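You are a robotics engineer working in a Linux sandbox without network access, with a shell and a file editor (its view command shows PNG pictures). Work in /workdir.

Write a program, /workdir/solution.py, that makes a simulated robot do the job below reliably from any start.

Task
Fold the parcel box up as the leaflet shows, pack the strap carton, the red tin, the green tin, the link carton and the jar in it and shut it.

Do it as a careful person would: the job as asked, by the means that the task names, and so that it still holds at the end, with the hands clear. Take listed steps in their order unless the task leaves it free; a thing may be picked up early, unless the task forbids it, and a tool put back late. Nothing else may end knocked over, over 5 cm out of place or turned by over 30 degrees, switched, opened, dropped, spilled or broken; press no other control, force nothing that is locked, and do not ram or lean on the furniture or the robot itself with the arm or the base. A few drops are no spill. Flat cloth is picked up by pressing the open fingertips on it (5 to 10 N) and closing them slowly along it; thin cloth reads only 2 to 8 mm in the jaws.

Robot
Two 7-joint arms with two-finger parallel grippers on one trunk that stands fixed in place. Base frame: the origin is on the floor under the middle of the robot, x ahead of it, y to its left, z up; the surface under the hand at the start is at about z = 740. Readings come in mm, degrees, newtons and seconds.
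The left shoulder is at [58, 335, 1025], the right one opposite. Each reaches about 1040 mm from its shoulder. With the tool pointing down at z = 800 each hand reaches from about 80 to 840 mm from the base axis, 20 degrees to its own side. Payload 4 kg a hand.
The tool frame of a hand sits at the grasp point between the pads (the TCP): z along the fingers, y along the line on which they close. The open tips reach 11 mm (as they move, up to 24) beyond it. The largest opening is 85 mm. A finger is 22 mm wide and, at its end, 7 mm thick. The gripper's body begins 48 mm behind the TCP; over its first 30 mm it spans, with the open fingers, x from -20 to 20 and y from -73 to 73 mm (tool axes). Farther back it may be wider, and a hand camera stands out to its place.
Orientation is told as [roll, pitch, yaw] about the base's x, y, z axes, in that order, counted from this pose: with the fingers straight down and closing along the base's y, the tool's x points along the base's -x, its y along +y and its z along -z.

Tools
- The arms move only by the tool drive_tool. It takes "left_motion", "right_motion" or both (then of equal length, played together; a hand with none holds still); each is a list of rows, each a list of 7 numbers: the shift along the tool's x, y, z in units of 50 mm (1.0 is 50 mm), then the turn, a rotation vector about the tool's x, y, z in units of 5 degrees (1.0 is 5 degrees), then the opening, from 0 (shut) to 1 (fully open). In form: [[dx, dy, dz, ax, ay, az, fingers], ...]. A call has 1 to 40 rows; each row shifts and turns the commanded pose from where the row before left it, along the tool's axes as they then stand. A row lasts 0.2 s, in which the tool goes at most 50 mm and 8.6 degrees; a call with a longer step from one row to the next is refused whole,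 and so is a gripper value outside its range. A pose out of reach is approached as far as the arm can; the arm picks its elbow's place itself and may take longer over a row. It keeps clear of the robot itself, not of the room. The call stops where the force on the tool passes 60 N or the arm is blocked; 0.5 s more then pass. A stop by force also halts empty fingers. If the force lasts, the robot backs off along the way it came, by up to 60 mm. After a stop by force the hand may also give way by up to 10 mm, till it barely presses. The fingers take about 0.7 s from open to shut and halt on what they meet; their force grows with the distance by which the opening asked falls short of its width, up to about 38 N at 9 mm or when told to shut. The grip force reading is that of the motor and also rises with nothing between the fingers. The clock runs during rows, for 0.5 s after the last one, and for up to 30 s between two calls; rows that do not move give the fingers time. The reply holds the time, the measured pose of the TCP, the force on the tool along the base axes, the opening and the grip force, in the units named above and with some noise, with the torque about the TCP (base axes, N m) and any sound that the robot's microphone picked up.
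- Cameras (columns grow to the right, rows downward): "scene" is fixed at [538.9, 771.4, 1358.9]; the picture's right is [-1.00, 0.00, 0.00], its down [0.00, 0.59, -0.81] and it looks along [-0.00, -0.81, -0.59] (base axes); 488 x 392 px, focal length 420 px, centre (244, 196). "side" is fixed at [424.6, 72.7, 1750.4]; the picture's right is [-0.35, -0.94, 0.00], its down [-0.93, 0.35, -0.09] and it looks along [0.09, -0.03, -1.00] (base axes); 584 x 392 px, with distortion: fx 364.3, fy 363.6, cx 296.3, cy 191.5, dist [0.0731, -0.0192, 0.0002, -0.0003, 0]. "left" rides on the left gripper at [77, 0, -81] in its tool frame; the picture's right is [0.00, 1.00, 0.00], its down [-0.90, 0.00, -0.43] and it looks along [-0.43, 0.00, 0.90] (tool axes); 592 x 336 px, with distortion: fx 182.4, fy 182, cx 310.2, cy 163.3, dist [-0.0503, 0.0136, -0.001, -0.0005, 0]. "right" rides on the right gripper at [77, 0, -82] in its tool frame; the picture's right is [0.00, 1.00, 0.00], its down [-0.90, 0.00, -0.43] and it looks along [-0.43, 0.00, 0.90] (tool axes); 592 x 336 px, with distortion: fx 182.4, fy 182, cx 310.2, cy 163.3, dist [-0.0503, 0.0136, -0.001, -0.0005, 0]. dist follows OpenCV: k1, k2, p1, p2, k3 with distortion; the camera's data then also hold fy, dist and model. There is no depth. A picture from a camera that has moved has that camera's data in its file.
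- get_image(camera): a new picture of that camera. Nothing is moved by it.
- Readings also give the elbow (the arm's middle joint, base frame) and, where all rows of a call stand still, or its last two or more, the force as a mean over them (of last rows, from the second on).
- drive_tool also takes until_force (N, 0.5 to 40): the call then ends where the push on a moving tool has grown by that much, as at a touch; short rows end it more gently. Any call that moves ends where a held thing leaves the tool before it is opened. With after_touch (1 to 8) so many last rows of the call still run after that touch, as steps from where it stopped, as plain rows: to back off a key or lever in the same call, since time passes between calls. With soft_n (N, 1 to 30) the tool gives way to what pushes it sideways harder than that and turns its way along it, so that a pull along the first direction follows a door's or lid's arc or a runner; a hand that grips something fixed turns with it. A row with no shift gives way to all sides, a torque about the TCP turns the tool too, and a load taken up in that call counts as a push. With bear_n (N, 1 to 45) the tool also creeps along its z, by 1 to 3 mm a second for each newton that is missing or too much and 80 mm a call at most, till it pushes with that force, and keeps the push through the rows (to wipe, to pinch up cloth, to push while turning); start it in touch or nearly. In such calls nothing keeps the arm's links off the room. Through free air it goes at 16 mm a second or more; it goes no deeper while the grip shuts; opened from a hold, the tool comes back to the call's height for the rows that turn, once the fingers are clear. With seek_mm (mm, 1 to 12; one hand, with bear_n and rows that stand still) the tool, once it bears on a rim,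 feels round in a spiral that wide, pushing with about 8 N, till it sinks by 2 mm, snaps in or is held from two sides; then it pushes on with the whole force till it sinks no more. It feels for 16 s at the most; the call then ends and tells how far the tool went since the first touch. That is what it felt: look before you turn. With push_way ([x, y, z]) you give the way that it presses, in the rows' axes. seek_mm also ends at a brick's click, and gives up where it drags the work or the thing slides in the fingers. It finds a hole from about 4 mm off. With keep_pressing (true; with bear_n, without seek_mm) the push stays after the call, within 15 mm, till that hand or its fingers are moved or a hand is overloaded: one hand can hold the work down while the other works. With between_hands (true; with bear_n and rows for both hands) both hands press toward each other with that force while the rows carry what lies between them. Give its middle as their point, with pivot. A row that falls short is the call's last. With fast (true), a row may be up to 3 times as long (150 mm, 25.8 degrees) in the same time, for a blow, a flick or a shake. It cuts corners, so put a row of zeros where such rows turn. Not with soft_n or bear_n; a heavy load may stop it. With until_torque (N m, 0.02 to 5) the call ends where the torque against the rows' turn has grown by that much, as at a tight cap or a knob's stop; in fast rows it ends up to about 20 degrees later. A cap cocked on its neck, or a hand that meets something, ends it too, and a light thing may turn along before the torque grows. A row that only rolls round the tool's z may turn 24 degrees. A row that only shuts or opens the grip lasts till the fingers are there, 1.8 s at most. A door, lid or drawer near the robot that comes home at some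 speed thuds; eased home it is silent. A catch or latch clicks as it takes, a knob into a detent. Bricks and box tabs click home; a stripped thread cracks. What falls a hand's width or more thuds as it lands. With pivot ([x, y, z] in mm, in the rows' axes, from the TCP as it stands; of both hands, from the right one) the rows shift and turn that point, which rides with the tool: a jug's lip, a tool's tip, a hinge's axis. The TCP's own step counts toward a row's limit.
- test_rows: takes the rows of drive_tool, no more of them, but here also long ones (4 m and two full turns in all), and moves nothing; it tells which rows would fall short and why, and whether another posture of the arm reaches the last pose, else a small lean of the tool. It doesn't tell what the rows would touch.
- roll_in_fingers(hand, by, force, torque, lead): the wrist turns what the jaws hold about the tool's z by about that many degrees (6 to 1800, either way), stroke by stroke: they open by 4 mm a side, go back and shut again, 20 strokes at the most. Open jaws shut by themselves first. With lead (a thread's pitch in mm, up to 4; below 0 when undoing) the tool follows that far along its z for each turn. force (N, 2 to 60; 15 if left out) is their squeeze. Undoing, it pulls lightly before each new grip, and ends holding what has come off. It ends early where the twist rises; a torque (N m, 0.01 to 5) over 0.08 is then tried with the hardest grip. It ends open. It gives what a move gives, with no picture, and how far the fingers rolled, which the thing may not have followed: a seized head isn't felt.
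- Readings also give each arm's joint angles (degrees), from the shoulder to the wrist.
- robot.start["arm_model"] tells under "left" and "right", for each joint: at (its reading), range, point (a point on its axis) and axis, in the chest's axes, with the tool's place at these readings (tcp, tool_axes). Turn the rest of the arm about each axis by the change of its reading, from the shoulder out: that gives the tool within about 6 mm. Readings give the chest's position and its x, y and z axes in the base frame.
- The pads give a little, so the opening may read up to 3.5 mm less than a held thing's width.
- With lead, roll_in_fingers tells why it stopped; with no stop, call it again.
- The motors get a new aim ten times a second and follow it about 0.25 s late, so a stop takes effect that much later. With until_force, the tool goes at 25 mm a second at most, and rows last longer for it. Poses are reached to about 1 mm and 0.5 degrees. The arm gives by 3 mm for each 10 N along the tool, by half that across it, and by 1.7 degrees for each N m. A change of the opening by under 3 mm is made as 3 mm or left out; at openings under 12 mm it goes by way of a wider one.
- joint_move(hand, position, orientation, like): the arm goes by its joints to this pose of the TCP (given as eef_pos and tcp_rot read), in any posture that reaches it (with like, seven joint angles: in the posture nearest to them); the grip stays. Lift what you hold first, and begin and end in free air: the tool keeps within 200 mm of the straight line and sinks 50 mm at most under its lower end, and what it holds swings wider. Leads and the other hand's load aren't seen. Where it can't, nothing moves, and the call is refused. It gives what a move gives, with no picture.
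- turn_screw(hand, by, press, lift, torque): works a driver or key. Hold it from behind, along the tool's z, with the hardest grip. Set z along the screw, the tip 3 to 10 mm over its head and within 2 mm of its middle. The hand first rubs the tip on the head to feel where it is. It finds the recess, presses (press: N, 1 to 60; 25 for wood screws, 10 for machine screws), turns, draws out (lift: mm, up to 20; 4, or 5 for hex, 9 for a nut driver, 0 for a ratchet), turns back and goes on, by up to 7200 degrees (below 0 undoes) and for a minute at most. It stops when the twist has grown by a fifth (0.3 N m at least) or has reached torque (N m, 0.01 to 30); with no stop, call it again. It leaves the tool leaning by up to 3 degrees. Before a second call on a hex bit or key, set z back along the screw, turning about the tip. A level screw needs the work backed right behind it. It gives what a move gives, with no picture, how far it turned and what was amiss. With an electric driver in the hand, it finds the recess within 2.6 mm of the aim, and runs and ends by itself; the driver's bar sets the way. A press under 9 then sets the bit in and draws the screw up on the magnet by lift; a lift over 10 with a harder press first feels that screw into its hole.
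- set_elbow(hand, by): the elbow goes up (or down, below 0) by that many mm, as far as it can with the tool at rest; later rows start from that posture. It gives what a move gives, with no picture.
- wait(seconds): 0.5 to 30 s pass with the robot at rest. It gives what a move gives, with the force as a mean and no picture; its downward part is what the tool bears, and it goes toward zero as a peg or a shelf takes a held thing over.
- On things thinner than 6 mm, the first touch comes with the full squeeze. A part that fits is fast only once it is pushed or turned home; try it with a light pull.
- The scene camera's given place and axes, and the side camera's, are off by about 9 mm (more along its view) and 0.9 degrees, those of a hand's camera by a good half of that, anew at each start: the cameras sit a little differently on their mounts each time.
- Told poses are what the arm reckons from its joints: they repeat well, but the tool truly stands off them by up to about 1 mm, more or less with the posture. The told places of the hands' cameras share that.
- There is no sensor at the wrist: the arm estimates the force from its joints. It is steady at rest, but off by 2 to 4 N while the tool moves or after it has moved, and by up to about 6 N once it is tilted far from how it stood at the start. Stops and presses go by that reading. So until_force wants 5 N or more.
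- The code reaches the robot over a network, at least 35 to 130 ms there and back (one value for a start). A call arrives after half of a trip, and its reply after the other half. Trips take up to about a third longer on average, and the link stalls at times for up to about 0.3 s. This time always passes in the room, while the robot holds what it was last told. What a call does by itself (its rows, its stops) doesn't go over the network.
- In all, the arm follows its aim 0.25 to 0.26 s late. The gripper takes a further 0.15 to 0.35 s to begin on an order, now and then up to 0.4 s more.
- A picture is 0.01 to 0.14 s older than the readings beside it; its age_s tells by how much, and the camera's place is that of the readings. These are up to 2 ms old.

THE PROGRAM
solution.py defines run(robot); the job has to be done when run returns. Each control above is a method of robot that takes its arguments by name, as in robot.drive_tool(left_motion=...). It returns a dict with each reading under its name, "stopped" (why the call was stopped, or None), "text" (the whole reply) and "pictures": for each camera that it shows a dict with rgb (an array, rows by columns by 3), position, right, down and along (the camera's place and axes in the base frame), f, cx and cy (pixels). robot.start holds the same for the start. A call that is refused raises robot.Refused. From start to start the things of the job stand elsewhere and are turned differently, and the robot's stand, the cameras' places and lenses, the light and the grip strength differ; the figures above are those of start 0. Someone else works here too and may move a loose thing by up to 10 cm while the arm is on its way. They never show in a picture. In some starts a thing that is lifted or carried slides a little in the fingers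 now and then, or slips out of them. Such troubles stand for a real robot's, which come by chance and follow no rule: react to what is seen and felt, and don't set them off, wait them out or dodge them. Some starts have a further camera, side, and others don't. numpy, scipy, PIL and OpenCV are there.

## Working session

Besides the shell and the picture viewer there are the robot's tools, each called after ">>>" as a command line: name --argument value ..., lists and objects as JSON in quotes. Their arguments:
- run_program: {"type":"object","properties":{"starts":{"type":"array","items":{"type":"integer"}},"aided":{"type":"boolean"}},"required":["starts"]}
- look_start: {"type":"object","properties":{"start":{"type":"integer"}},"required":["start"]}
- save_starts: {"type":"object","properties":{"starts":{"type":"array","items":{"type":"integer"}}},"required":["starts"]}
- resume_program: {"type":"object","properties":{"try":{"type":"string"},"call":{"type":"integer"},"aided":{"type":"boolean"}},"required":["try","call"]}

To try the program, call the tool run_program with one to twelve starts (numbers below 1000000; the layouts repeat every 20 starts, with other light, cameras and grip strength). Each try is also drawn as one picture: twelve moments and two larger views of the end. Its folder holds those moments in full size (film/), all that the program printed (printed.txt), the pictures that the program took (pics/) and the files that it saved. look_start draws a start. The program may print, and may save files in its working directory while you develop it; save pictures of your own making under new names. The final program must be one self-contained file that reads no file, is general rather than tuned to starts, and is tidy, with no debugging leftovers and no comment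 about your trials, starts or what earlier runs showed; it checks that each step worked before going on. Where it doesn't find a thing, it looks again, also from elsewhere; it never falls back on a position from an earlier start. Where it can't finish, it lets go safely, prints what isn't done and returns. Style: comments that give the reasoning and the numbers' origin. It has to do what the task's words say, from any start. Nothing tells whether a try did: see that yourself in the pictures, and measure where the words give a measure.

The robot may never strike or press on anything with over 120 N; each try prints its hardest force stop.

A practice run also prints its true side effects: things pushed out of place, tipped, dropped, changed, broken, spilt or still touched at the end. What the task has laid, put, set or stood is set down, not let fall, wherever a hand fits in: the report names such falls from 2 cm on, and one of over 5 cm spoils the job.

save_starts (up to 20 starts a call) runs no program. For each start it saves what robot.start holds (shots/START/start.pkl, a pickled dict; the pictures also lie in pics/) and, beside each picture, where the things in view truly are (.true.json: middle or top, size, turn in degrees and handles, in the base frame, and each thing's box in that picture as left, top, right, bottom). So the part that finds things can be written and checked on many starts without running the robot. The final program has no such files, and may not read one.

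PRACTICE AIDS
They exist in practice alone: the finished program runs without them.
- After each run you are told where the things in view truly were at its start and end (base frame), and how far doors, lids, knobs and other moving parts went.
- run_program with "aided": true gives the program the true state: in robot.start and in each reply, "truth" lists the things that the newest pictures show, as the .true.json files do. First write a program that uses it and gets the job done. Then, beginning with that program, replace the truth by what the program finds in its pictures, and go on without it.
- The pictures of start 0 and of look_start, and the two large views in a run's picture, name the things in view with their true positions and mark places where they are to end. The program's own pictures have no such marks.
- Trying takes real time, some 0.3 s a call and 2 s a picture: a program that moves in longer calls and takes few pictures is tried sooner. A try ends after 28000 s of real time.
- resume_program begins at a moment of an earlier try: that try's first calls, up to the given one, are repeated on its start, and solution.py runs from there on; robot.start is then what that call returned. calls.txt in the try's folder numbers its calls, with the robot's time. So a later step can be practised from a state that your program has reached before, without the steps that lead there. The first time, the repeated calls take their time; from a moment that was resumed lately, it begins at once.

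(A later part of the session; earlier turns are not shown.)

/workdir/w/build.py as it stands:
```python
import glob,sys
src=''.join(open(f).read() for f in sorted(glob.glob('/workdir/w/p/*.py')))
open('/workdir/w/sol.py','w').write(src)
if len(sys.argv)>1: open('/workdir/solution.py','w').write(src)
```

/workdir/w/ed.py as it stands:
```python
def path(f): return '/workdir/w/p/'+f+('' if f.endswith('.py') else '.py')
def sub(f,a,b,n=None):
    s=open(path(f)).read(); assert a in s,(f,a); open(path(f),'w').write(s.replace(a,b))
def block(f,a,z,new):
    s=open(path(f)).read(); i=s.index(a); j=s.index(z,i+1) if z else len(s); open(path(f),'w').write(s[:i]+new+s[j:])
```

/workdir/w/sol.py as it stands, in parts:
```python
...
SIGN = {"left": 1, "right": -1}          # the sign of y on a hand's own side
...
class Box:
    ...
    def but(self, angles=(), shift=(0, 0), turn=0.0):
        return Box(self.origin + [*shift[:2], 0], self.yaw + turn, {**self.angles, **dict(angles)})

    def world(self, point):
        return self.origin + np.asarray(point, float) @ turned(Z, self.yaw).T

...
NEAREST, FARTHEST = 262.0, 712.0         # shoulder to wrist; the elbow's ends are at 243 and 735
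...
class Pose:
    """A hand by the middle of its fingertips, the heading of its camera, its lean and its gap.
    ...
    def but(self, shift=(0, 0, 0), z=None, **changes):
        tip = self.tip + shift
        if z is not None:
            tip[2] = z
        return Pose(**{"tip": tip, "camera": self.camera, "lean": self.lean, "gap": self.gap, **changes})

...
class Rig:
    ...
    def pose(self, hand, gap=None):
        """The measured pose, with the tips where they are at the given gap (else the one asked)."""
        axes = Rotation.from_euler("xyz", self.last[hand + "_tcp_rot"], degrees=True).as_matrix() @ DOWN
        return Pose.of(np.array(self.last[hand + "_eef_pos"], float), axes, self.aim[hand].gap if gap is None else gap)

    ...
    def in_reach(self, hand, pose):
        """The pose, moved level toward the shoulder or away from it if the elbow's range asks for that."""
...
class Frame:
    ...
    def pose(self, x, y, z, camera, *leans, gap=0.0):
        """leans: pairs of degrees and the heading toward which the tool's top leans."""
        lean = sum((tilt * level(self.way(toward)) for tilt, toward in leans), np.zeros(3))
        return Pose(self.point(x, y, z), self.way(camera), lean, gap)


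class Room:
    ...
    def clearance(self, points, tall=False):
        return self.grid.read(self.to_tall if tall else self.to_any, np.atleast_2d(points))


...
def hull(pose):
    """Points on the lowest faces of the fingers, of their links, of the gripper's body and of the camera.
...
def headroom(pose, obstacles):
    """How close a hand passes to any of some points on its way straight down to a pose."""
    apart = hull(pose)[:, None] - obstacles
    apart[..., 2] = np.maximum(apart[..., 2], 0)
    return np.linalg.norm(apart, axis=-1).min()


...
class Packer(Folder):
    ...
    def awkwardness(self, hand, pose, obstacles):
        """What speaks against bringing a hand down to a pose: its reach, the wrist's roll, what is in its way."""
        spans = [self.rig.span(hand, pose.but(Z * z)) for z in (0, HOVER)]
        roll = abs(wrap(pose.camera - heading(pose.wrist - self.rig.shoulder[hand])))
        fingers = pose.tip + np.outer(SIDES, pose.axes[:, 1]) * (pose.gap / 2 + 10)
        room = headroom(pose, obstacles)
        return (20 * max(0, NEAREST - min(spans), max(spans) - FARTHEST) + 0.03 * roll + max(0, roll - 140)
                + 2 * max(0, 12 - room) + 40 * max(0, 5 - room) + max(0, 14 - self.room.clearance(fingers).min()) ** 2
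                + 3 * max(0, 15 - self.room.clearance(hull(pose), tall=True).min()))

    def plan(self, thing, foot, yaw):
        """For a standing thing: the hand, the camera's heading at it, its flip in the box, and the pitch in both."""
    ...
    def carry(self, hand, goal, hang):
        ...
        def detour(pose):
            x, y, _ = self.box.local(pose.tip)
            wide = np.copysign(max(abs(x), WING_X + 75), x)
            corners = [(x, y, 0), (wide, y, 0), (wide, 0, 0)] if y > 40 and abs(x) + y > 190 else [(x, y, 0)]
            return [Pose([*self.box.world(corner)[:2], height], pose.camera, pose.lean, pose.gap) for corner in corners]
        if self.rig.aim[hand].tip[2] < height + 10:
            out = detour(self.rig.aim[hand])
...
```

View /workdir/runs/157_start138/film.png

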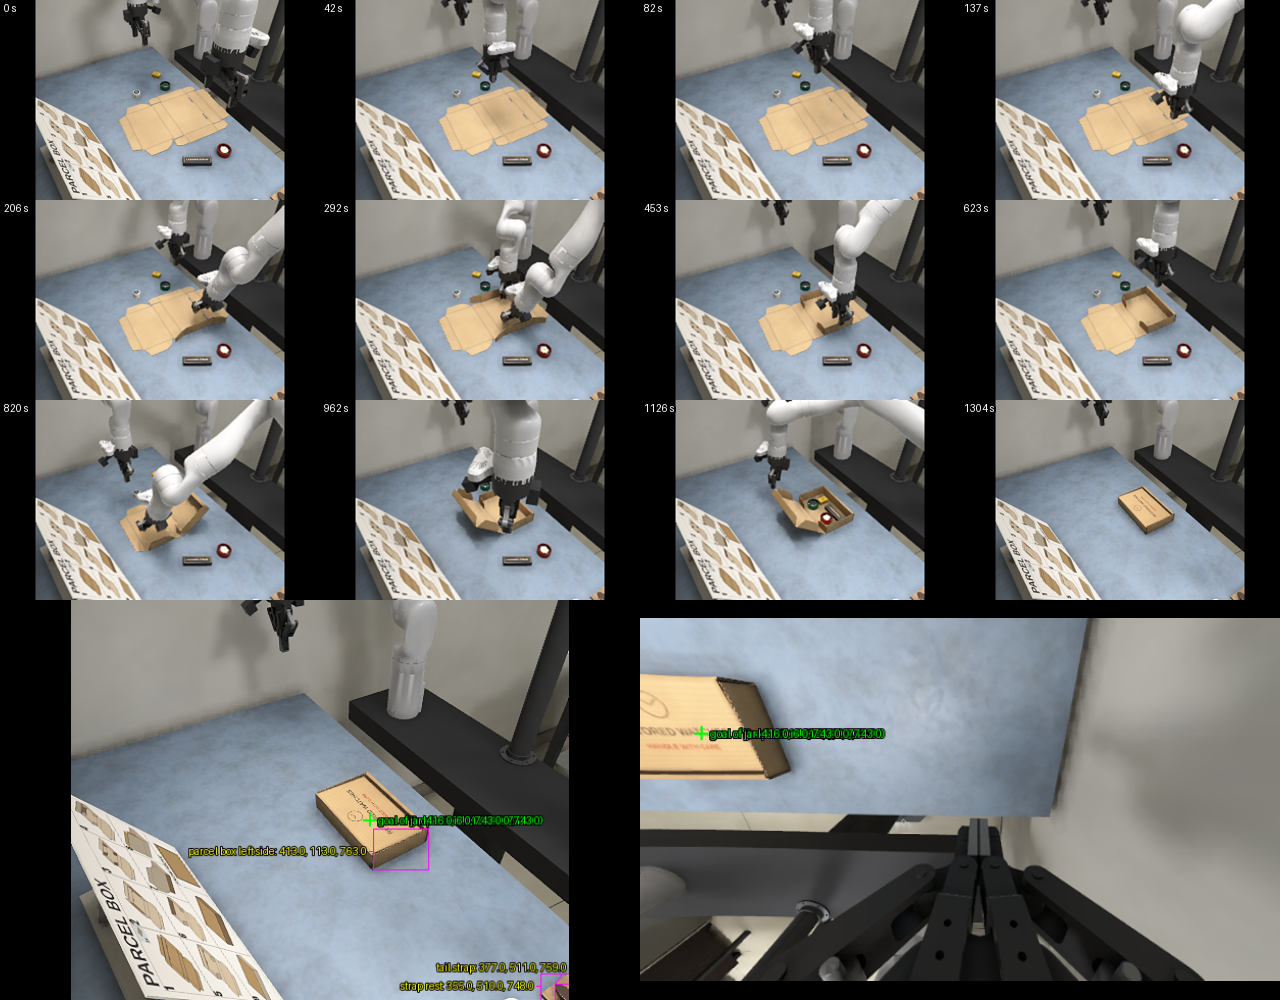

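```bash
cd /workdir/w; ./mk "" "" "whiteout(j,HANDS[int(robot.start['left_eef_pos'][0]*10)%2])"; cat ../solution.py
```

```text
import sys; sys.path.insert(0,'/workdir/w')
from dv import *
import dv
def run(robot):
    j=make(robot,Packer,None)
    whiteout(j,HANDS[int(robot.start['left_eef_pos'][0]*10)%2])
    guard(j,lambda:(j.survey(),j.fold(),j.pack()))
```

>>> run_program --starts '[141,143,144,146,149,153]' --aided true

```text
start 141: the program ran to its end; ended at 1742 s after 712 calls; force stops 1, the hardest at 64 N; side effects: none; picture: runs/158_start141/film.png
truly, at the start (base frame, mm): parcel box middle [499.0, -126.0, 741.0], turned 68.0 degrees; strap carton middle [643.0, 75.0, 749.0], turned 33.0 degrees; parcel box inside top [497.0, -125.0, 743.0], turned 68.0 degrees; red tin middle [400.0, 125.0, 752.0], turned 15.0 degrees; green tin middle [313.0, -398.0, 752.0], turned -61.0 degrees; link carton middle [452.0, -329.0, 749.0], turned 171.0 degrees; jar middle [335.0, -295.0, 754.0], turned 106.0 degrees; parcel box left front ear middle [537.0, -279.0, 741.0], turned to -0.0 degrees (shut 90.0, open 0.0); parcel box left side middle [451.0, -244.0, 741.0], turned to 0.0 degrees (shut 90.0, open 0.0); parcel box right side middle [547.0, -7.0, 741.0], turned to 0.0 degrees (shut 90.0, open 0.0); parcel box right back ear middle [463.0, 27.0, 741.0], turned to 0.0 degrees (shut 90.0, open 0.0); parcel box right front ear middle [633.0, -42.0, 741.0], turned to -0.0 degrees (shut 90.0, open 0.0); parcel box left back ear middle [367.0, -210.0, 741.0], turned to 0.0 degrees (shut 90.0, open 0.0); parcel box right lid wing middle [377.0, 51.0, 741.0], turned to 0.0 degrees (shut 90.0, open 0.0); parcel box back wall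 middle [414.0, -92.0, 741.0], turned to -0.0 degrees (shut 90.0, open 0.0); parcel box front wall middle [583.0, -160.0, 741.0], turned to -0.0 degrees (shut 90.0, open 0.0)
truly, at the end (base frame, mm): parcel box middle [572.0, -92.0, 741.0], turned 89.0 degrees; strap carton middle [597.0, -133.0, 752.0], turned -90.0 degrees; parcel box inside top [570.0, -92.0, 743.0], turned 89.0 degrees; red tin middle [549.0, -141.0, 755.0], turned 44.0 degrees; green tin middle [549.0, -41.0, 755.0], turned -77.0 degrees; link carton middle [599.0, -40.0, 752.0], turned 180.0 degrees; jar middle [539.0, -91.0, 757.0], turned -110.0 degrees; tail strap middle [377.0, 361.0, 759.0], turned -90.0 degrees; sanding block middle [360.0, 490.0, 751.0], turned -10.0 degrees; buckle strap middle [333.0, 363.0, 759.0], turned -90.0 degrees; strap rest middle [355.0, 360.0, 748.0], turned -90.0 degrees; deep steel case middle [472.0, 550.0, 768.0], turned -90.0 degrees; dish middle [480.0, 325.0, 747.0], turned -90.0 degrees; watch leaflet middle [653.0, 530.0, 873.0], turned -90.0 degrees; dial movement middle [408.0, 700.0, 760.0], turned -160.0 degrees; parcel box left back ear middle [505.0, -174.0, 763.0], turned to 89.3 degrees (shut 90.0, open 0.0)
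truly, parts that move: parcel box left front ear turns from 90 (shut) to 0 (open) degrees: -0 at the start, -39.2 to 144.7 on the way, 89.5 at the end; parcel box left side turns from 90 (shut) to 0 (open) degrees: 0 at the start, 0 to 149.3 on the way, 89.8 at the end; parcel box right side turns from 90 (shut) to 0 (open) degrees: 0 at the start, 0 to 145.9 on the way, 89.8 at the end; parcel box right back ear turns from 90 (shut) to 0 (open) degrees: 0 at the start, -27.4 to 143.5 on the way, 89.3 at the end; parcel box right front ear turns from 90 (shut) to 0 (open) degrees: -0 at the start, -27.4 to 144 on the way, 89.5 at the end; parcel box left back ear turns from 90 (shut) to 0 (open) degrees: 0 at the start, -39.2 to 140.8 on the way, 89.3 at the end; parcel box right lid wing turns from 90 (shut) to 0 (open) degrees: 0 at the start, 0 to 161.5 on the way, 94.4 at the end; parcel box back wall turns from 90 (shut) to 0 (open) degrees: -0 at the start, -0.2 to 90.6 on the way, 87.3 at the end
packing the green tin: stopped in row 18 (right hand): the force on the tool passed its limit at 64 N (the readings are from after the stop) (hand on the other arm); the commanded pose is now the measured one
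packing the jar: a pose is out of reach
packing the jar: stopped in row 13 (right hand): the held thing left the tool; the commanded pose is now the measured one

start 143: the program ran to its end; ended at 1343 s after 568 calls; force stops 0; side effects: none; picture: runs/158_start143/film.png
truly, at the start (base frame, mm): parcel box middle [578.0, -27.0, 741.0], turned 100.0 degrees; strap carton middle [599.0, 208.0, 749.0], turned -149.0 degrees; parcel box inside top [576.0, -27.0, 743.0], turned 100.0 degrees; red tin middle [420.0, 139.0, 752.0], turned -112.0 degrees; green tin middle [562.0, -354.0, 752.0], turned 89.0 degrees; link carton middle [462.0, -320.0, 749.0], turned 40.0 degrees; jar middle [753.0, -166.0, 754.0], turned -96.0 degrees; parcel box right side middle [556.0, 99.0, 741.0], turned to 0.0 degrees (shut 90.0, open 0.0); parcel box right back ear middle [467.0, 84.0, 741.0], turned to 0.0 degrees (shut 90.0, open 0.0); parcel box right front ear middle [648.0, 114.0, 741.0], turned to -0.0 degrees (shut 90.0, open 0.0); parcel box back wall middle [488.0, -42.0, 741.0], turned to -0.0 degrees (shut 90.0, open 0.0); parcel box right lid wing middle [381.0, 59.0, 741.0], turned to 0.0 degrees (shut 90.0, open 0.0); parcel box left back ear middle [510.0, -168.0, 741.0], turned to 0.0 degrees (shut 90.0, open 0.0); parcel box front wall middle [667.0, -12.0, 741.0], turned to -0.0 degrees (shut 90.0, open 0.0); parcel box left lid wing middle [421.0, -173.0, 741.0], turned to 0.0 degrees (shut 90.0, open 0.0); parcel box wall top middle [692.0, -8.0, 741.0], turned to -0.0 degrees (shut 90.0, open 0.0)
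truly, at the end (base frame, mm): parcel box middle [537.0, -5.0, 741.0], turned 89.0 degrees; parcel box inside top [535.0, -5.0, 743.0], turned 89.0 degrees; red tin middle [511.0, -55.0, 755.0], turned 172.0 degrees; green tin middle [512.0, 45.0, 755.0], turned 89.0 degrees; link carton middle [565.0, 47.0, 752.0], turned -1.0 degrees; jar middle [505.0, -6.0, 757.0], turned -10.0 degrees; tail strap middle [477.0, 411.0, 759.0], turned -90.0 degrees; strap rest middle [455.0, 410.0, 748.0], turned -90.0 degrees; dish middle [580.0, 375.0, 747.0], turned -90.0 degrees; parcel box left side middle [535.0, -112.0, 763.0], turned to 89.7 degrees (shut 90.0, open 0.0); watch leaflet middle [754.0, 580.0, 873.0], turned -90.0 degrees; parcel box left back ear middle [469.0, -87.0, 763.0], turned to 89.3 degrees (shut 90.0, open 0.0); parcel box left lid wing middle [530.0, -106.0, 765.0], turned to 93.1 degrees (shut 90.0, open 0.0); parcel box right back ear middle [472.0, 78.0, 763.0], turned to 89.3 degrees (shut 90.0, open 0.0); parcel box right side middle [538.0, 101.0, 763.0], turned to 89.7 degrees (shut 90.0, open 0.0); parcel box right lid wing middle [533.0, 96.0, 765.0], turned to 93.2 degrees (shut 90.0, open 0.0)
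truly, parts that move: parcel box right side turns from 90 (shut) to 0 (open) degrees: 0 at the start, 0 to 146.3 on the way, 89.7 at the end; parcel box right back ear turns from 90 (shut) to 0 (open) degrees: 0 at the start, -27.9 to 142.5 on the way, 89.3 at the end; parcel box right front ear turns from 90 (shut) to 0 (open) degrees: -0 at the start, -27.9 to 142.8 on the way, 89.5 at the end; parcel box back wall turns from 90 (shut) to 0 (open) degrees: -0 at the start, -1.4 to 90.6 on the way, 50.2 at the end; parcel box right lid wing turns from 90 (shut) to 0 (open) degrees: 0 at the start, 0 to 159.7 on the way, 93.2 at the end; parcel box left back ear turns from 90 (shut) to 0 (open) degrees: 0 at the start, -27.9 to 140.9 on the way, 89.3 at the end; parcel box front wall turns from 90 (shut) to 0 (open) degrees: -0 at the start, -0.1 to 91 on the way, 89.3 at the end; parcel box left lid wing turns from 90 (shut) to 0 (open) degrees: 0 at the start, 0 to 159.7 on the way, 93.1 at the end

start 144: the program ran to its end; ended at 1397 s after 573 calls; force stops 0; side effects: none; picture: runs/158_start144/film.png
truly, at the start (base frame, mm): parcel box middle [461.0, -7.0, 741.0], turned -124.0 degrees; strap carton middle [652.0, 202.0, 749.0], turned 143.0 degrees; parcel box inside top [462.0, -8.0, 743.0], turned -124.0 degrees; red tin middle [421.0, 213.0, 752.0], turned 105.0 degrees; green tin middle [431.0, -277.0, 752.0], turned -168.0 degrees; link carton middle [523.0, -330.0, 749.0], turned -83.0 degrees; jar middle [696.0, -241.0, 754.0], turned -1.0 degrees; parcel box left front ear middle [455.0, 151.0, 741.0], turned to -0.0 degrees (shut 90.0, open 0.0); parcel box left side middle [532.0, 99.0, 741.0], turned to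 0.0 degrees (shut 90.0, open 0.0); parcel box left back ear middle [607.0, 49.0, 741.0], turned to 0.0 degrees (shut 90.0, open 0.0); parcel box right lid wing middle [543.0, -205.0, 741.0], turned to 0.0 degrees (shut 90.0, open 0.0); parcel box right back ear middle [464.0, -163.0, 741.0], turned to 0.0 degrees (shut 90.0, open 0.0); parcel box front wall middle [385.0, 44.0, 741.0], turned to -0.0 degrees (shut 90.0, open 0.0); parcel box wall top middle [365.0, 58.0, 741.0], turned to -0.0 degrees (shut 90.0, open 0.0); parcel box inner wall middle [345.0, 71.0, 741.0], turned to -0.0 degrees (shut 90.0, open 0.0); parcel box right side middle [389.0, -113.0, 741.0], turned to 0.0 degrees (shut 90.0, open 0.0)
truly, at the end (base frame, mm): parcel box middle [410.0, -14.0, 741.0], turned -89.0 degrees; strap carton middle [386.0, 25.0, 752.0], turned 91.0 degrees; parcel box inside top [411.0, -14.0, 743.0], turned -89.0 degrees; red tin middle [433.0, 37.0, 755.0], turned 119.0 degrees; green tin middle [437.0, -63.0, 755.0], turned -106.0 degrees; link carton middle [388.0, -65.0, 752.0], turned 1.0 degrees; jar middle [442.0, -14.0, 757.0], turned -45.0 degrees; buckle strap middle [383.0, 463.0, 759.0], turned -90.0 degrees; tail strap middle [427.0, 461.0, 759.0], turned -90.0 degrees; strap rest middle [405.0, 460.0, 748.0], turned -90.0 degrees; sanding block middle [410.0, 590.0, 751.0], turned -10.0 degrees; dish middle [530.0, 425.0, 747.0], turned -90.0 degrees; deep steel case middle [522.0, 650.0, 768.0], turned -90.0 degrees; parcel box right side middle [412.0, -121.0, 763.0], turned to 90.0 degrees (shut 90.0, open 0.0); parcel box right lid wing middle [417.0, -115.0, 765.0], turned to 93.5 degrees (shut 90.0, open 0.0); watch leaflet middle [703.0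, 630.0, 873.0], turned -90.0 degrees
truly, parts that move: parcel box left front ear turns from 90 (shut) to 0 (open) degrees: -0 at the start, -27.9 to 141.5 on the way, 89.5 at the end; parcel box left side turns from 90 (shut) to 0 (open) degrees: 0 at the start, 0 to 146.5 on the way, 89.7 at the end; parcel box left back ear turns from 90 (shut) to 0 (open) degrees: 0 at the start, -27.9 to 142.5 on the way, 89.3 at the end; parcel box right lid wing turns from 90 (shut) to 0 (open) degrees: 0 at the start, 0 to 160.2 on the way, 93.5 at the end; parcel box right back ear turns from 90 (shut) to 0 (open) degrees: 0 at the start, -34.2 to 145.9 on the way, 89.4 at the end; parcel box front wall turns from 90 (shut) to 0 (open) degrees: -0 at the start, -0 to 90.9 on the way, 89.3 at the end; parcel box wall top turns from 90 (shut) to 0 (open) degrees: -0 at the start, -0 to 98.7 on the way, 89.1 at the end; parcel box inner wall turns from 90 (shut) to 0 (open) degrees: -0 at the start, -0 to 108.8 on the way, 89.9 at the end

start 146: the program ran to its end; ended at 1350 s after 557 calls; force stops 0; side effects: none; picture: runs/158_start146/film.png
truly, at the start (base frame, mm): parcel box middle [563.0, 31.0, 741.0], turned 79.0 degrees; strap carton middle [450.0, 246.0, 749.0], turned 0.0 degrees; parcel box inside top [561.0, 31.0, 743.0], turned 79.0 degrees; red tin middle [409.0, 323.0, 752.0], turned -65.0 degrees; green tin middle [378.0, -143.0, 752.0], turned -48.0 degrees; link carton middle [483.0, -293.0, 749.0], turned -151.0 degrees; jar middle [547.0, -228.0, 754.0], turned 143.0 degrees; parcel box left side middle [538.0, -95.0, 741.0], turned to 0.0 degrees (shut 90.0, open 0.0); parcel box left back ear middle [450.0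, -77.0, 741.0], turned to 0.0 degrees (shut 90.0, open 0.0); parcel box right back ear middle [499.0, 174.0, 741.0], turned to 0.0 degrees (shut 90.0, open 0.0); parcel box left front ear middle [629.0, -112.0, 741.0], turned to -0.0 degrees (shut 90.0, open 0.0); parcel box right lid wing middle [410.0, 181.0, 741.0], turned to 0.0 degrees (shut 90.0, open 0.0); parcel box right side middle [587.0, 157.0, 741.0], turned to 0.0 degrees (shut 90.0, open 0.0); parcel box left lid wing middle [365.0, -51.0, 741.0], turned to 0.0 degrees (shut 90.0, open 0.0); parcel box back wall middle [474.0, 48.0, 741.0], turned to -0.0 degrees (shut 90.0, open 0.0); parcel box lid middle [390.0, 65.0, 741.0], turned to -0.0 degrees (shut 90.0, open 0.0)
truly, at the end (base frame, mm): parcel box middle [542.0, 8.0, 741.0], turned 91.0 degrees; strap carton middle [566.0, -35.0, 752.0], turned -89.0 degrees; parcel box inside top [540.0, 8.0, 743.0], turned 91.0 degrees; red tin middle [520.0, -43.0, 755.0], turned -65.0 degrees; green tin middle [515.0, 56.0, 755.0], turned 28.0 degrees; link carton middle [571.0, 59.0, 752.0], turned -180.0 degrees; jar middle [510.0, 6.0, 757.0], turned 99.0 degrees; buckle strap middle [383.0, 513.0, 759.0], turned -90.0 degrees; tail strap middle [427.0, 511.0, 759.0], turned -90.0 degrees; strap rest middle [405.0, 510.0, 748.0], turned -90.0 degrees; dish middle [530.0, 475.0, 747.0], turned -90.0 degrees; sanding block middle [410.0, 640.0, 751.0], turned -10.0 degrees; deep steel case middle [522.0, 700.0, 768.0], turned -90.0 degrees; parcel box right side middle [540.0, 115.0, 763.0], turned to 89.7 degrees (shut 90.0, open 0.0); parcel box right back ear middle [475.0, 89.0, 763.0], turned to 89.3 degrees (shut 90.0, open 0.0); parcel box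 right lid wing middle [535.0, 109.0, 765.0], turned to 94.0 degrees (shut 90.0, open 0.0)
truly, parts that move: parcel box left side turns from 90 (shut) to 0 (open) degrees: 0 at the start, 0 to 146.6 on the way, 89.7 at the end; parcel box left back ear turns from 90 (shut) to 0 (open) degrees: 0 at the start, -27.9 to 142.7 on the way, 89.3 at the end; parcel box right back ear turns from 90 (shut) to 0 (open) degrees: 0 at the start, -27.9 to 138.7 on the way, 89.3 at the end; parcel box left front ear turns from 90 (shut) to 0 (open) degrees: -0 at the start, -27.9 to 144 on the way, 89.5 at the end; parcel box right lid wing turns from 90 (shut) to 0 (open) degrees: 0 at the start, 0 to 161.2 on the way, 94 at the end; parcel box right side turns from 90 (shut) to 0 (open) degrees: 0 at the start, 0 to 146.4 on the way, 89.7 at the end; parcel box left lid wing turns from 90 (shut) to 0 (open) degrees: 0 at the start, 0 to 158.5 on the way, 92.3 at the end; parcel box back wall turns from 90 (shut) to 0 (open) degrees: -0 at the start, -0.7 to 90.6 on the way, 87.3 at the end

start 149: the program ran to its end; ended at 1344 s after 551 calls; force stops 0; side effects: none; picture: runs/158_start149/film.png
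truly, at the start (base frame, mm): parcel box middle [530.0, -82.0, 741.0], turned -82.0 degrees; strap carton middle [523.0, 156.0, 749.0], turned -24.0 degrees; parcel box inside top [532.0, -81.0, 743.0], turned -82.0 degrees; red tin middle [448.0, 247.0, 752.0], turned 150.0 degrees; green tin middle [567.0, -266.0, 752.0], turned 78.0 degrees; link carton middle [550.0, -365.0, 749.0], turned 2.0 degrees; jar middle [739.0, -259.0, 754.0], turned -162.0 degrees; parcel box left front ear middle [421.0, 33.0, 741.0], turned to -0.0 degrees (shut 90.0, open 0.0); parcel box left side middle [513.0, 45.0, 741.0], turned to 0.0 degrees (shut 90.0, open 0.0); parcel box right front ear middle [455.0, -221.0, 741.0], turned to -0.0 degrees (shut 90.0, open 0.0); parcel box right side middle [547.0, -209.0, 741.0], turned to 0.0 degrees (shut 90.0, open 0.0); parcel box left back ear middle [602.0, 57.0, 741.0], turned to 0.0 degrees (shut 90.0, open 0.0); parcel box right back ear middle [637.0, -196.0, 741.0], turned to 0.0 degrees (shut 90.0, open 0.0); parcel box front wall middle [440.0, -94.0, 741.0], turned to -0.0 degrees (shut 90.0, open 0.0); parcel box wall top middle [415.0, -97.0, 741.0], turned to -0.0 degrees (shut 90.0, open 0.0); parcel box inner wall middle [391.0, -101.0, 741.0], turned to 0.0 degrees (shut 90.0, open 0.0)
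truly, at the end (base frame, mm): parcel box middle [419.0, -11.0, 741.0], turned -90.0 degrees; strap carton middle [395.0, 28.0, 752.0], turned -90.0 degrees; parcel box inside top [421.0, -11.0, 743.0], turned -90.0 degrees; red tin middle [445.0, 39.0, 755.0], turned 119.0 degrees; green tin middle [445.0, -62.0, 755.0], turned 62.0 degrees; link carton middle [394.0, -64.0, 752.0], turned -1.0 degrees; jar middle [453.0, -14.0, 757.0], turned -73.0 degrees; buckle strap middle [383.0, 413.0, 759.0], turned -90.0 degrees; tail strap middle [427.0, 411.0, 759.0], turned -90.0 degrees; strap rest middle [405.0, 410.0, 748.0], turned -90.0 degrees; dish middle [530.0, 375.0, 747.0], turned -90.0 degrees; watch leaflet middle [703.0, 580.0, 873.0], turned -90.0 degrees; parcel box right side middle [419.0, -118.0, 763.0], turned to 89.9 degrees (shut 90.0, open 0.0); parcel box right lid wing middle [423.0, -113.0, 768.0], turned to 91.1 degrees (shut 90.0, open 0.0); parcel box left side middle [420.0, 96.0, 763.0], turned to 89.2 degrees (shut 90.0, open 0.0); parcel box left lid wing middle [425.0, 90.0, 768.0], turned to 92.5 degrees (shut 90.0, open 0.0)
truly, parts that move: parcel box left front ear turns from 90 (shut) to 0 (open) degrees: -0 at the start, -28.3 to 140.5 on the way, 89.5 at the end; parcel box left side turns from 90 (shut) to 0 (open) degrees: 0 at the start, 0 to 146.7 on the way, 89.2 at the end; parcel box right front ear turns from 90 (shut) to 0 (open) degrees: -0 at the start, -27.9 to 142.4 on the way, 89.5 at the end; parcel box right side turns from 90 (shut) to 0 (open) degrees: 0 at the start, 0 to 146.5 on the way, 89.9 at the end; parcel box left back ear turns from 90 (shut) to 0 (open) degrees: 0 at the start, -28.2 to 143 on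 the way, 89.3 at the end; parcel box right back ear turns from 90 (shut) to 0 (open) degrees: 0 at the start, -27.9 to 141.9 on the way, 89.3 at the end; parcel box front wall turns from 90 (shut) to 0 (open) degrees: -0 at the start, -0.1 to 91.5 on the way, 89.3 at the end; parcel box wall top turns from 90 (shut) to 0 (open) degrees: -0 at the start, -0 to 98 on the way, 89.5 at the end

start 153: the program ran to its end; ended at 1365 s after 564 calls; force stops 0; side effects: none; picture: runs/158_start153/film.png
truly, at the start (base frame, mm): parcel box middle [447.0, 92.0, 741.0], turned -106.0 degrees; strap carton middle [428.0, 341.0, 749.0], turned 60.0 degrees; parcel box inside top [449.0, 91.0, 743.0], turned -106.0 degrees; red tin middle [657.0, 237.0, 752.0], turned -70.0 degrees; green tin middle [421.0, -151.0, 752.0], turned 57.0 degrees; link carton middle [337.0, -172.0, 749.0], turned -33.0 degrees; jar middle [465.0, -226.0, 754.0], turned 37.0 degrees; parcel box left side middle [482.0, 215.0, 741.0], turned to 0.0 degrees (shut 90.0, open 0.0); parcel box left front ear middle [393.0, 240.0, 741.0], turned to -0.0 degrees (shut 90.0, open 0.0); parcel box left back ear middle [569.0, 190.0, 741.0], turned to 0.0 degrees (shut 90.0, open 0.0); parcel box right back ear middle [498.0, -56.0, 741.0], turned to 0.0 degrees (shut 90.0, open 0.0); parcel box right lid wing middle [586.0, -71.0, 741.0], turned to 0.0 degrees (shut 90.0, open 0.0); parcel box front wall middle [360.0, 117.0, 741.0], turned to -0.0 degrees (shut 90.0, open 0.0); parcel box back wall middle [534.0, 66.0, 741.0], turned to -0.0 degrees (shut 90.0, open 0.0); parcel box left lid wing middle [652.0, 155.0, 741.0], turned to 0.0 degrees (shut 90.0, open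 0.0); parcel box wall top middle [336.0, 124.0, 741.0], turned to -0.0 degrees (shut 90.0, open 0.0)
truly, at the end (base frame, mm): parcel box middle [421.0, 22.0, 741.0], turned -84.0 degrees; strap carton middle [392.0, 58.0, 752.0], turned 96.0 degrees; parcel box inside top [423.0, 22.0, 743.0], turned -84.0 degrees; red tin middle [439.0, 76.0, 755.0], turned -93.0 degrees; green tin middle [451.0, -24.0, 755.0], turned 18.0 degrees; link carton middle [401.0, -31.0, 752.0], turned 7.0 degrees; jar middle [452.0, 28.0, 757.0], turned 124.0 degrees; tail strap middle [377.0, 511.0, 759.0], turned -90.0 degrees; buckle strap middle [333.0, 513.0, 759.0], turned -90.0 degrees; strap rest middle [355.0, 510.0, 748.0], turned -90.0 degrees; dish middle [480.0, 475.0, 747.0], turned -90.0 degrees; sanding block middle [360.0, 640.0, 751.0], turned -10.0 degrees; parcel box left side middle [410.0, 128.0, 763.0], turned to 89.9 degrees (shut 90.0, open 0.0); parcel box left lid wing middle [416.0, 124.0, 765.0], turned to 89.9 degrees (shut 90.0, open 0.0); watch leaflet middle [653.0, 680.0, 873.0], turned -90.0 degrees; parcel box left back ear middle [479.0, 110.0, 763.0], turned to 89.4 degrees (shut 90.0, open 0.0)
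truly, parts that move: parcel box left side turns from 90 (shut) to 0 (open) degrees: 0 at the start, 0 to 149.1 on the way, 89.9 at the end; parcel box left front ear turns from 90 (shut) to 0 (open) degrees: -0 at the start, -38.3 to 140.8 on the way, 89.5 at the end; parcel box left back ear turns from 90 (shut) to 0 (open) degrees: 0 at the start, -38.2 to 144 on the way, 89.4 at the end; parcel box right back ear turns from 90 (shut) to 0 (open) degrees: 0 at the start, -31.4 to 143.4 on the way, 89.3 at the end; parcel box right lid wing turns from 90 (shut) to 0 (open) degrees: 0 at the start, 0 to 159 on the way, 92.2 at the end; parcel box front wall turns from 90 (shut) to 0 (open) degrees: -0 at the start, -0.1 to 90.9 on the way, 89.3 at the end; parcel box back wall turns from 90 (shut) to 0 (open) degrees: -0 at the start, -0.1 to 90.6 on the way, 50.3 at the end; parcel box left lid wing turns from 90 (shut) to 0 (open) degrees: 0 at the start, 0 to 154.9 on the way, 89.9 at the end
```

```bash
cd /workdir/w; ./lq 158; grep -h WHITE ../runs/158*/log.txt; grep -A90 "packing the green" ../runs/158_start141/log.txt | cut -c1-200 | head -90
```

```text
== /workdir/runs/158_start141
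STEP 16 call 450 t=1113 packing the green tin []
   TXT 451 stopped in row 18 (right hand): the force on the tool passed its limit at 64 N (the readings are from after the stop) (hand on the other arm); the commanded pose is now the measured one
 HITCH stopped in row 18 (right hand): the force on the tool passed its limit at 64 N (the readings are from after the stop) (hand on the other arm); the commanded pose is now the measured one ['line 1675, in pick', 'line 878, in travel', 'line 566, in fly']
  pic66 n458 share 1.00 box [572.5 -92.3] 91.7 err [-0.7  1.5] 0.3 FE+=85(90)
 RETRY 1
STEP 18 call 506 t=1242 packing the jar []
   TXT 515 left hand out of reach, approached as far as the arm can: row 7 (row 7: joint 4 at its end (1 is at the shoulder); short by 19.0 mm and 0.0 degrees)
   TXT 517 left hand out of reach, approached as far as the arm can: row 3 (row 3: joint 4 at its end (1 is at the shoulder); short by 18.0 mm and 0.0 degrees)
 HITCH a pose is out of reach ['line 1820, in stow', 'line 1807, in bring', 'line 1767, in carry']
  pic77 n523 share 1.00 box [572.3 -92.5] 91.7 err [-0.5  1.3] 0.3 FE+=85(90)
 RETRY 1
   TXT 554 stopped in row 13 (right hand): the held thing left the tool; the commanded pose is now the measured one
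 HITCH stopped in row 13 (right hand): the held thing left the tool; the commanded pose is now the measured one ['line 1798, in bring', 'line 1769, in carry', 'line 566, in fly']
  pic90 n560 share 1.00 box [572.3 -92.9] 91.6 err [-0.   1.3] 0.4 FE+=85(90)
 RETRY 2
  inbox pic104 False off [ 9.9 -1.1] 0 tilt 0
 RETRY 3
END 1741.5
== /workdir/runs/158_start143
END 1343.2
== /workdir/runs/158_start144
STEP 17 call 476 t=1145 packing the link carton []
  inbox pic68 True off [-0.8  6. ] 0 tilt 0
END 1396.8
== /workdir/runs/158_start146
END 1349.8
== /workdir/runs/158_start149
END 1343.5
== /workdir/runs/158_start153
STEP 19 call 501 t=1196 shutting the lid []
  pic73 n521 share 0.84 box [418.2  20.8] 276.1 err [1.  1.7] -1.1 BE+=80(86) back=52 lid=33
END 1364.6
WHITE right
WHITE left
WHITE right
WHITE right
WHITE left
WHITE left
STEP 16 call 450 t=1113 packing the green tin []
  find [ 313. -396.] 0 err [-0.  2.] 0 tilt 0 z 0
  plan [ 313. -396.] ('left', 285, 180, -14)
   TXT 451 stopped in row 18 (right hand): the force on the tool passed its limit at 64 N (the readings are from after the stop) (hand on the other arm); the commanded pose is now the measured one
 HITCH stopped in row 18 (right hand): the force on the tool passed its limit at 64 N (the readings are from after the stop) (hand on the other arm); the commanded pose is now the measured one ['File 
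  pic66 n458 share 1.00 box [572.5 -92.3] 91.7 err [-0.7  1.5] 0.3 FE+=85(90)
 RETRY 1
  find [ 314.1 -396.7] 0 err [1.1 1.3] 0 tilt 0 z 0
  plan [ 314.1 -396.7] ('right', 15, 180, 0)
  seize right [-296.5  267.4   10. ] cam 15 lean [0. 0.] w 51 room 136
  bring [180.   0.  10.  51.] gap 50 room 13
   TXT 482 stopped in row 13 (right hand): the force on the tool changed by as much as was asked; the commanded pose now lies on the row's line, as far along as the tool got
  pic73 n488 share 0.99 box [572.  -92.7] 91.7 err [-0.2  1.1] 0.3 FE+=85(90)
  inbox pic73 True off [ 0.5 -0.5] 0 tilt 0
STEP 17 call 488 t=1196 packing the link carton []
  find [ 528.6 -392.1] 174 err [1.6 2.9] 3 tilt 0 z 0
  plan [ 528.6 -392.1] ('right', 354.0, 180, 0)
  seize right [-298.    52.4    5. ] cam 354 lean [ 0. -0.] w 28 room 118
  bring [180.   0.   5.  28.] gap 28 room 12
   TXT 500 stopped in row 13 (right hand): the force on the tool changed by as much as was asked; the commanded pose now lies on the row's line, as far along as the tool got
  pic74 n506 share 0.99 box [572.3 -92.6] 91.7 err [-0.3  1.3] 0.3 FE+=85(90)
  inbox pic74 True off [-0.1  2.7] 0 tilt 0
STEP 18 call 506 t=1242 packing the jar []
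  find [ 336.1 -294.7] 0 err [1.1 0.3] 0 tilt 0 z 0
  plan [ 336.1 -294.7] ('left', 300, 180, 0)
  measure pic75 [ 334.7 -295.1] 0 err [-0.3 -0.1] 0 tilt 0 z 0
  seize left [-195.4  243.4   14. ] cam 300 lean [ 0. -0.] w 33 room 40
  bring [180.   0.  14.  33.] gap 33 room 11
   TXT 515 left hand out of reach, approached as far as the arm can: row 7 (row 7: joint 4 at its end (1 is at the shoulder); short by 19.0 mm and 0.0 degrees)
   TXT 517 left hand out of reach, approached as far as the arm can: row 3 (row 3: joint 4 at its end (1 is at the shoulder); short by 18.0 mm and 0.0 degrees)
 HITCH a pose is out of reach ['File "/workdir/w/sol.py", line 1820, in stow', 'File "/workdir/w/sol.py", line 1807, in bring', 'File "/workdir/w/sol.py", line 1767, in carry']
  pic77 n523 share 1.00 box [572.3 -92.5] 91.7 err [-0.5  1.3] 0.3 FE+=85(90)
 RETRY 1
  trace pic85+4 spot [-230.8   90.3] true [-230.9   91.1   16. ] tilt 88 err [0.  0.2 1.5] tilt 86
  seize right [-230.7   91.1   15.5] cam -37 lean [ 23.8 -18.2] w 33 room 86
  bring [  0.  -30.   18.7  33. ] gap 33 room 11
   TXT 554 stopped in row 13 (right hand): the held thing left the tool; the commanded pose is now the measured one
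 HITCH stopped in row 13 (right hand): the held thing left the tool; the commanded pose is now the measured one ['File "/workdir/w/sol.py", line 1798, in bring', 'File "/workdir/w/sol.py", line 1769, 
  pic90 n560 share 1.00 box [572.3 -92.9] 91.6 err [-0.   1.3] 0.4 FE+=85(90)
 RETRY 2
  trace pic98+6 spot [-127.6   50.7] true [-122.7   49.8   16. ] tilt 88 err [-0.6  0.1  1.2] tilt 87
  seize right [-127.6   50.6   15.2] cam 89 lean [ -0.6 -30. ] w 33 room 9
  bring [ 0.  30.  24.1 33. ] gap 33 room 13
   TXT 599 stopped in row 13 (right hand): the force on the tool changed by as much as was asked; the commanded pose now lies on the row's line, as far along as the tool got
  pic104 n606 share 1.00 box [572.2 -92. ] 91.6 err [-0.9  1.2] -0.6 FE+=85(90)
  inbox pic104 False off [ 9.9 -1.1] 0 tilt 0
 RETRY 3
  trace pic112+6 spot [ 9.8 34.4] true [ 9.9 31.9 17. ] tilt 0 err [-0.5  2.6  3.6] tilt 22
  seize left [ 7.6 33.  18.6] cam -95 lean [ -1.3 -14.9] w 33 room 5
  bring [180.    0.   15.2  32.8] gap 33 room 11
  pic118 n642 share 0.98 box [571.  -91.3] 91.7 err [-1.7  0. ] -0.7
   TXT 644 stopped in row 14 (left hand): the force on the tool changed by as much as was asked; the commanded pose now lies on the row's line, as far along as the tool got
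  pic119 n648 share 0.99 box [572.3 -91.9] 91.6 err [-1.   1.3] -0.6 FE+=85(90)
  inbox pic119 True off [0.9 0.3] 0 tilt 0
STEP 19 call 648 t=1570 shutting the lid []
   TXT 661 right hand out of reach, approached as far as the arm can: row 1
  pic122 n668 share 0.97 box [572.8 -92.3] 90.5 err [0.3 0.8] -0.5 back=48 lid=36(35) W-=100(96)
  pic125 n697 share 0.97 box [572.4 -92.3] 89.4 err [0.3 0.4] -0.4 FE+=85(90) BE+=85(89) back=86 lid=91(96) W-=100(95) flap=70
  pic128 n711 share 0.99 box [572.4 -92.1] 89.5 err [0.1 0.4] -0.5 FE+=85(90) BE+=85(89) back=86 lid=93(96) flap=68
END 1741.5
```

```bash
cd /workdir/w; cat > /tmp/e2.py <<'E'
import sys; sys.path.insert(0,'/workdir/w')
from ed import *
sub('f_pack','''        room = headroom(pose, obstacles)
        return (20 * max(0, NEAREST - min(spans), max(spans) - FARTHEST) + 0.03 * roll + max(0, roll - 140)
                + 2 * max(0, 12 - room) + 40 * max(0, 5 - room) + max(0, 14 - self.room.clearance(fingers).min()) ** 2
                + 3 * max(0, 15 - self.room.clearance(hull(pose), tall=True).min()))
''','''        room = headroom(pose, obstacles)
        over = max(0, -SIGN[hand] * pose.tip[1] - 150)      # toward where the other hand is parked
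        return (20 * max(0, NEAREST - min(spans), max(spans) - FARTHEST) + 0.03 * roll + max(0, roll - 140)
                + 2 * max(0, 12 - room) + 40 * max(0, 5 - room) + max(0, 14 - self.room.clearance(fingers).min()) ** 2
                + 3 * max(0, 15 - self.room.clearance(hull(pose), tall=True).min()) + 0.005 * over ** 2)
''')
sub('f_pack','''            corners = [(x, y, 0), (wide, y, 0), (wide, 0, 0)] if y > 40 and abs(x) + y > 190 else [(x, y, 0)]
            return [Pose([*self.box.world(corner)[:2], height], pose.camera, pose.lean, pose.gap) for corner in corners]
''','''            corners = self.box.world([(wide, y, 0), (wide, 0, 0)]) if y > 40 and abs(x) + y > 190 else []
            return [pose.but(z=height),
                    *(self.rig.in_reach(hand, pose.but(corner - pose.tip, z=height)) for corner in corners)]
''')
E
python3 /tmp/e2.py; python3 build.py x; awk 'length>120' sol.py; python3 -m pyflakes ../solution.py 2>&1 | head; grep -n -i -E "trial|start [0-9]|run [0-9]|debug|todo" ../solution.py; wc -l ../solution.py
```

```text
python3.13: No module named pyflakes
1941 ../solution.py
```

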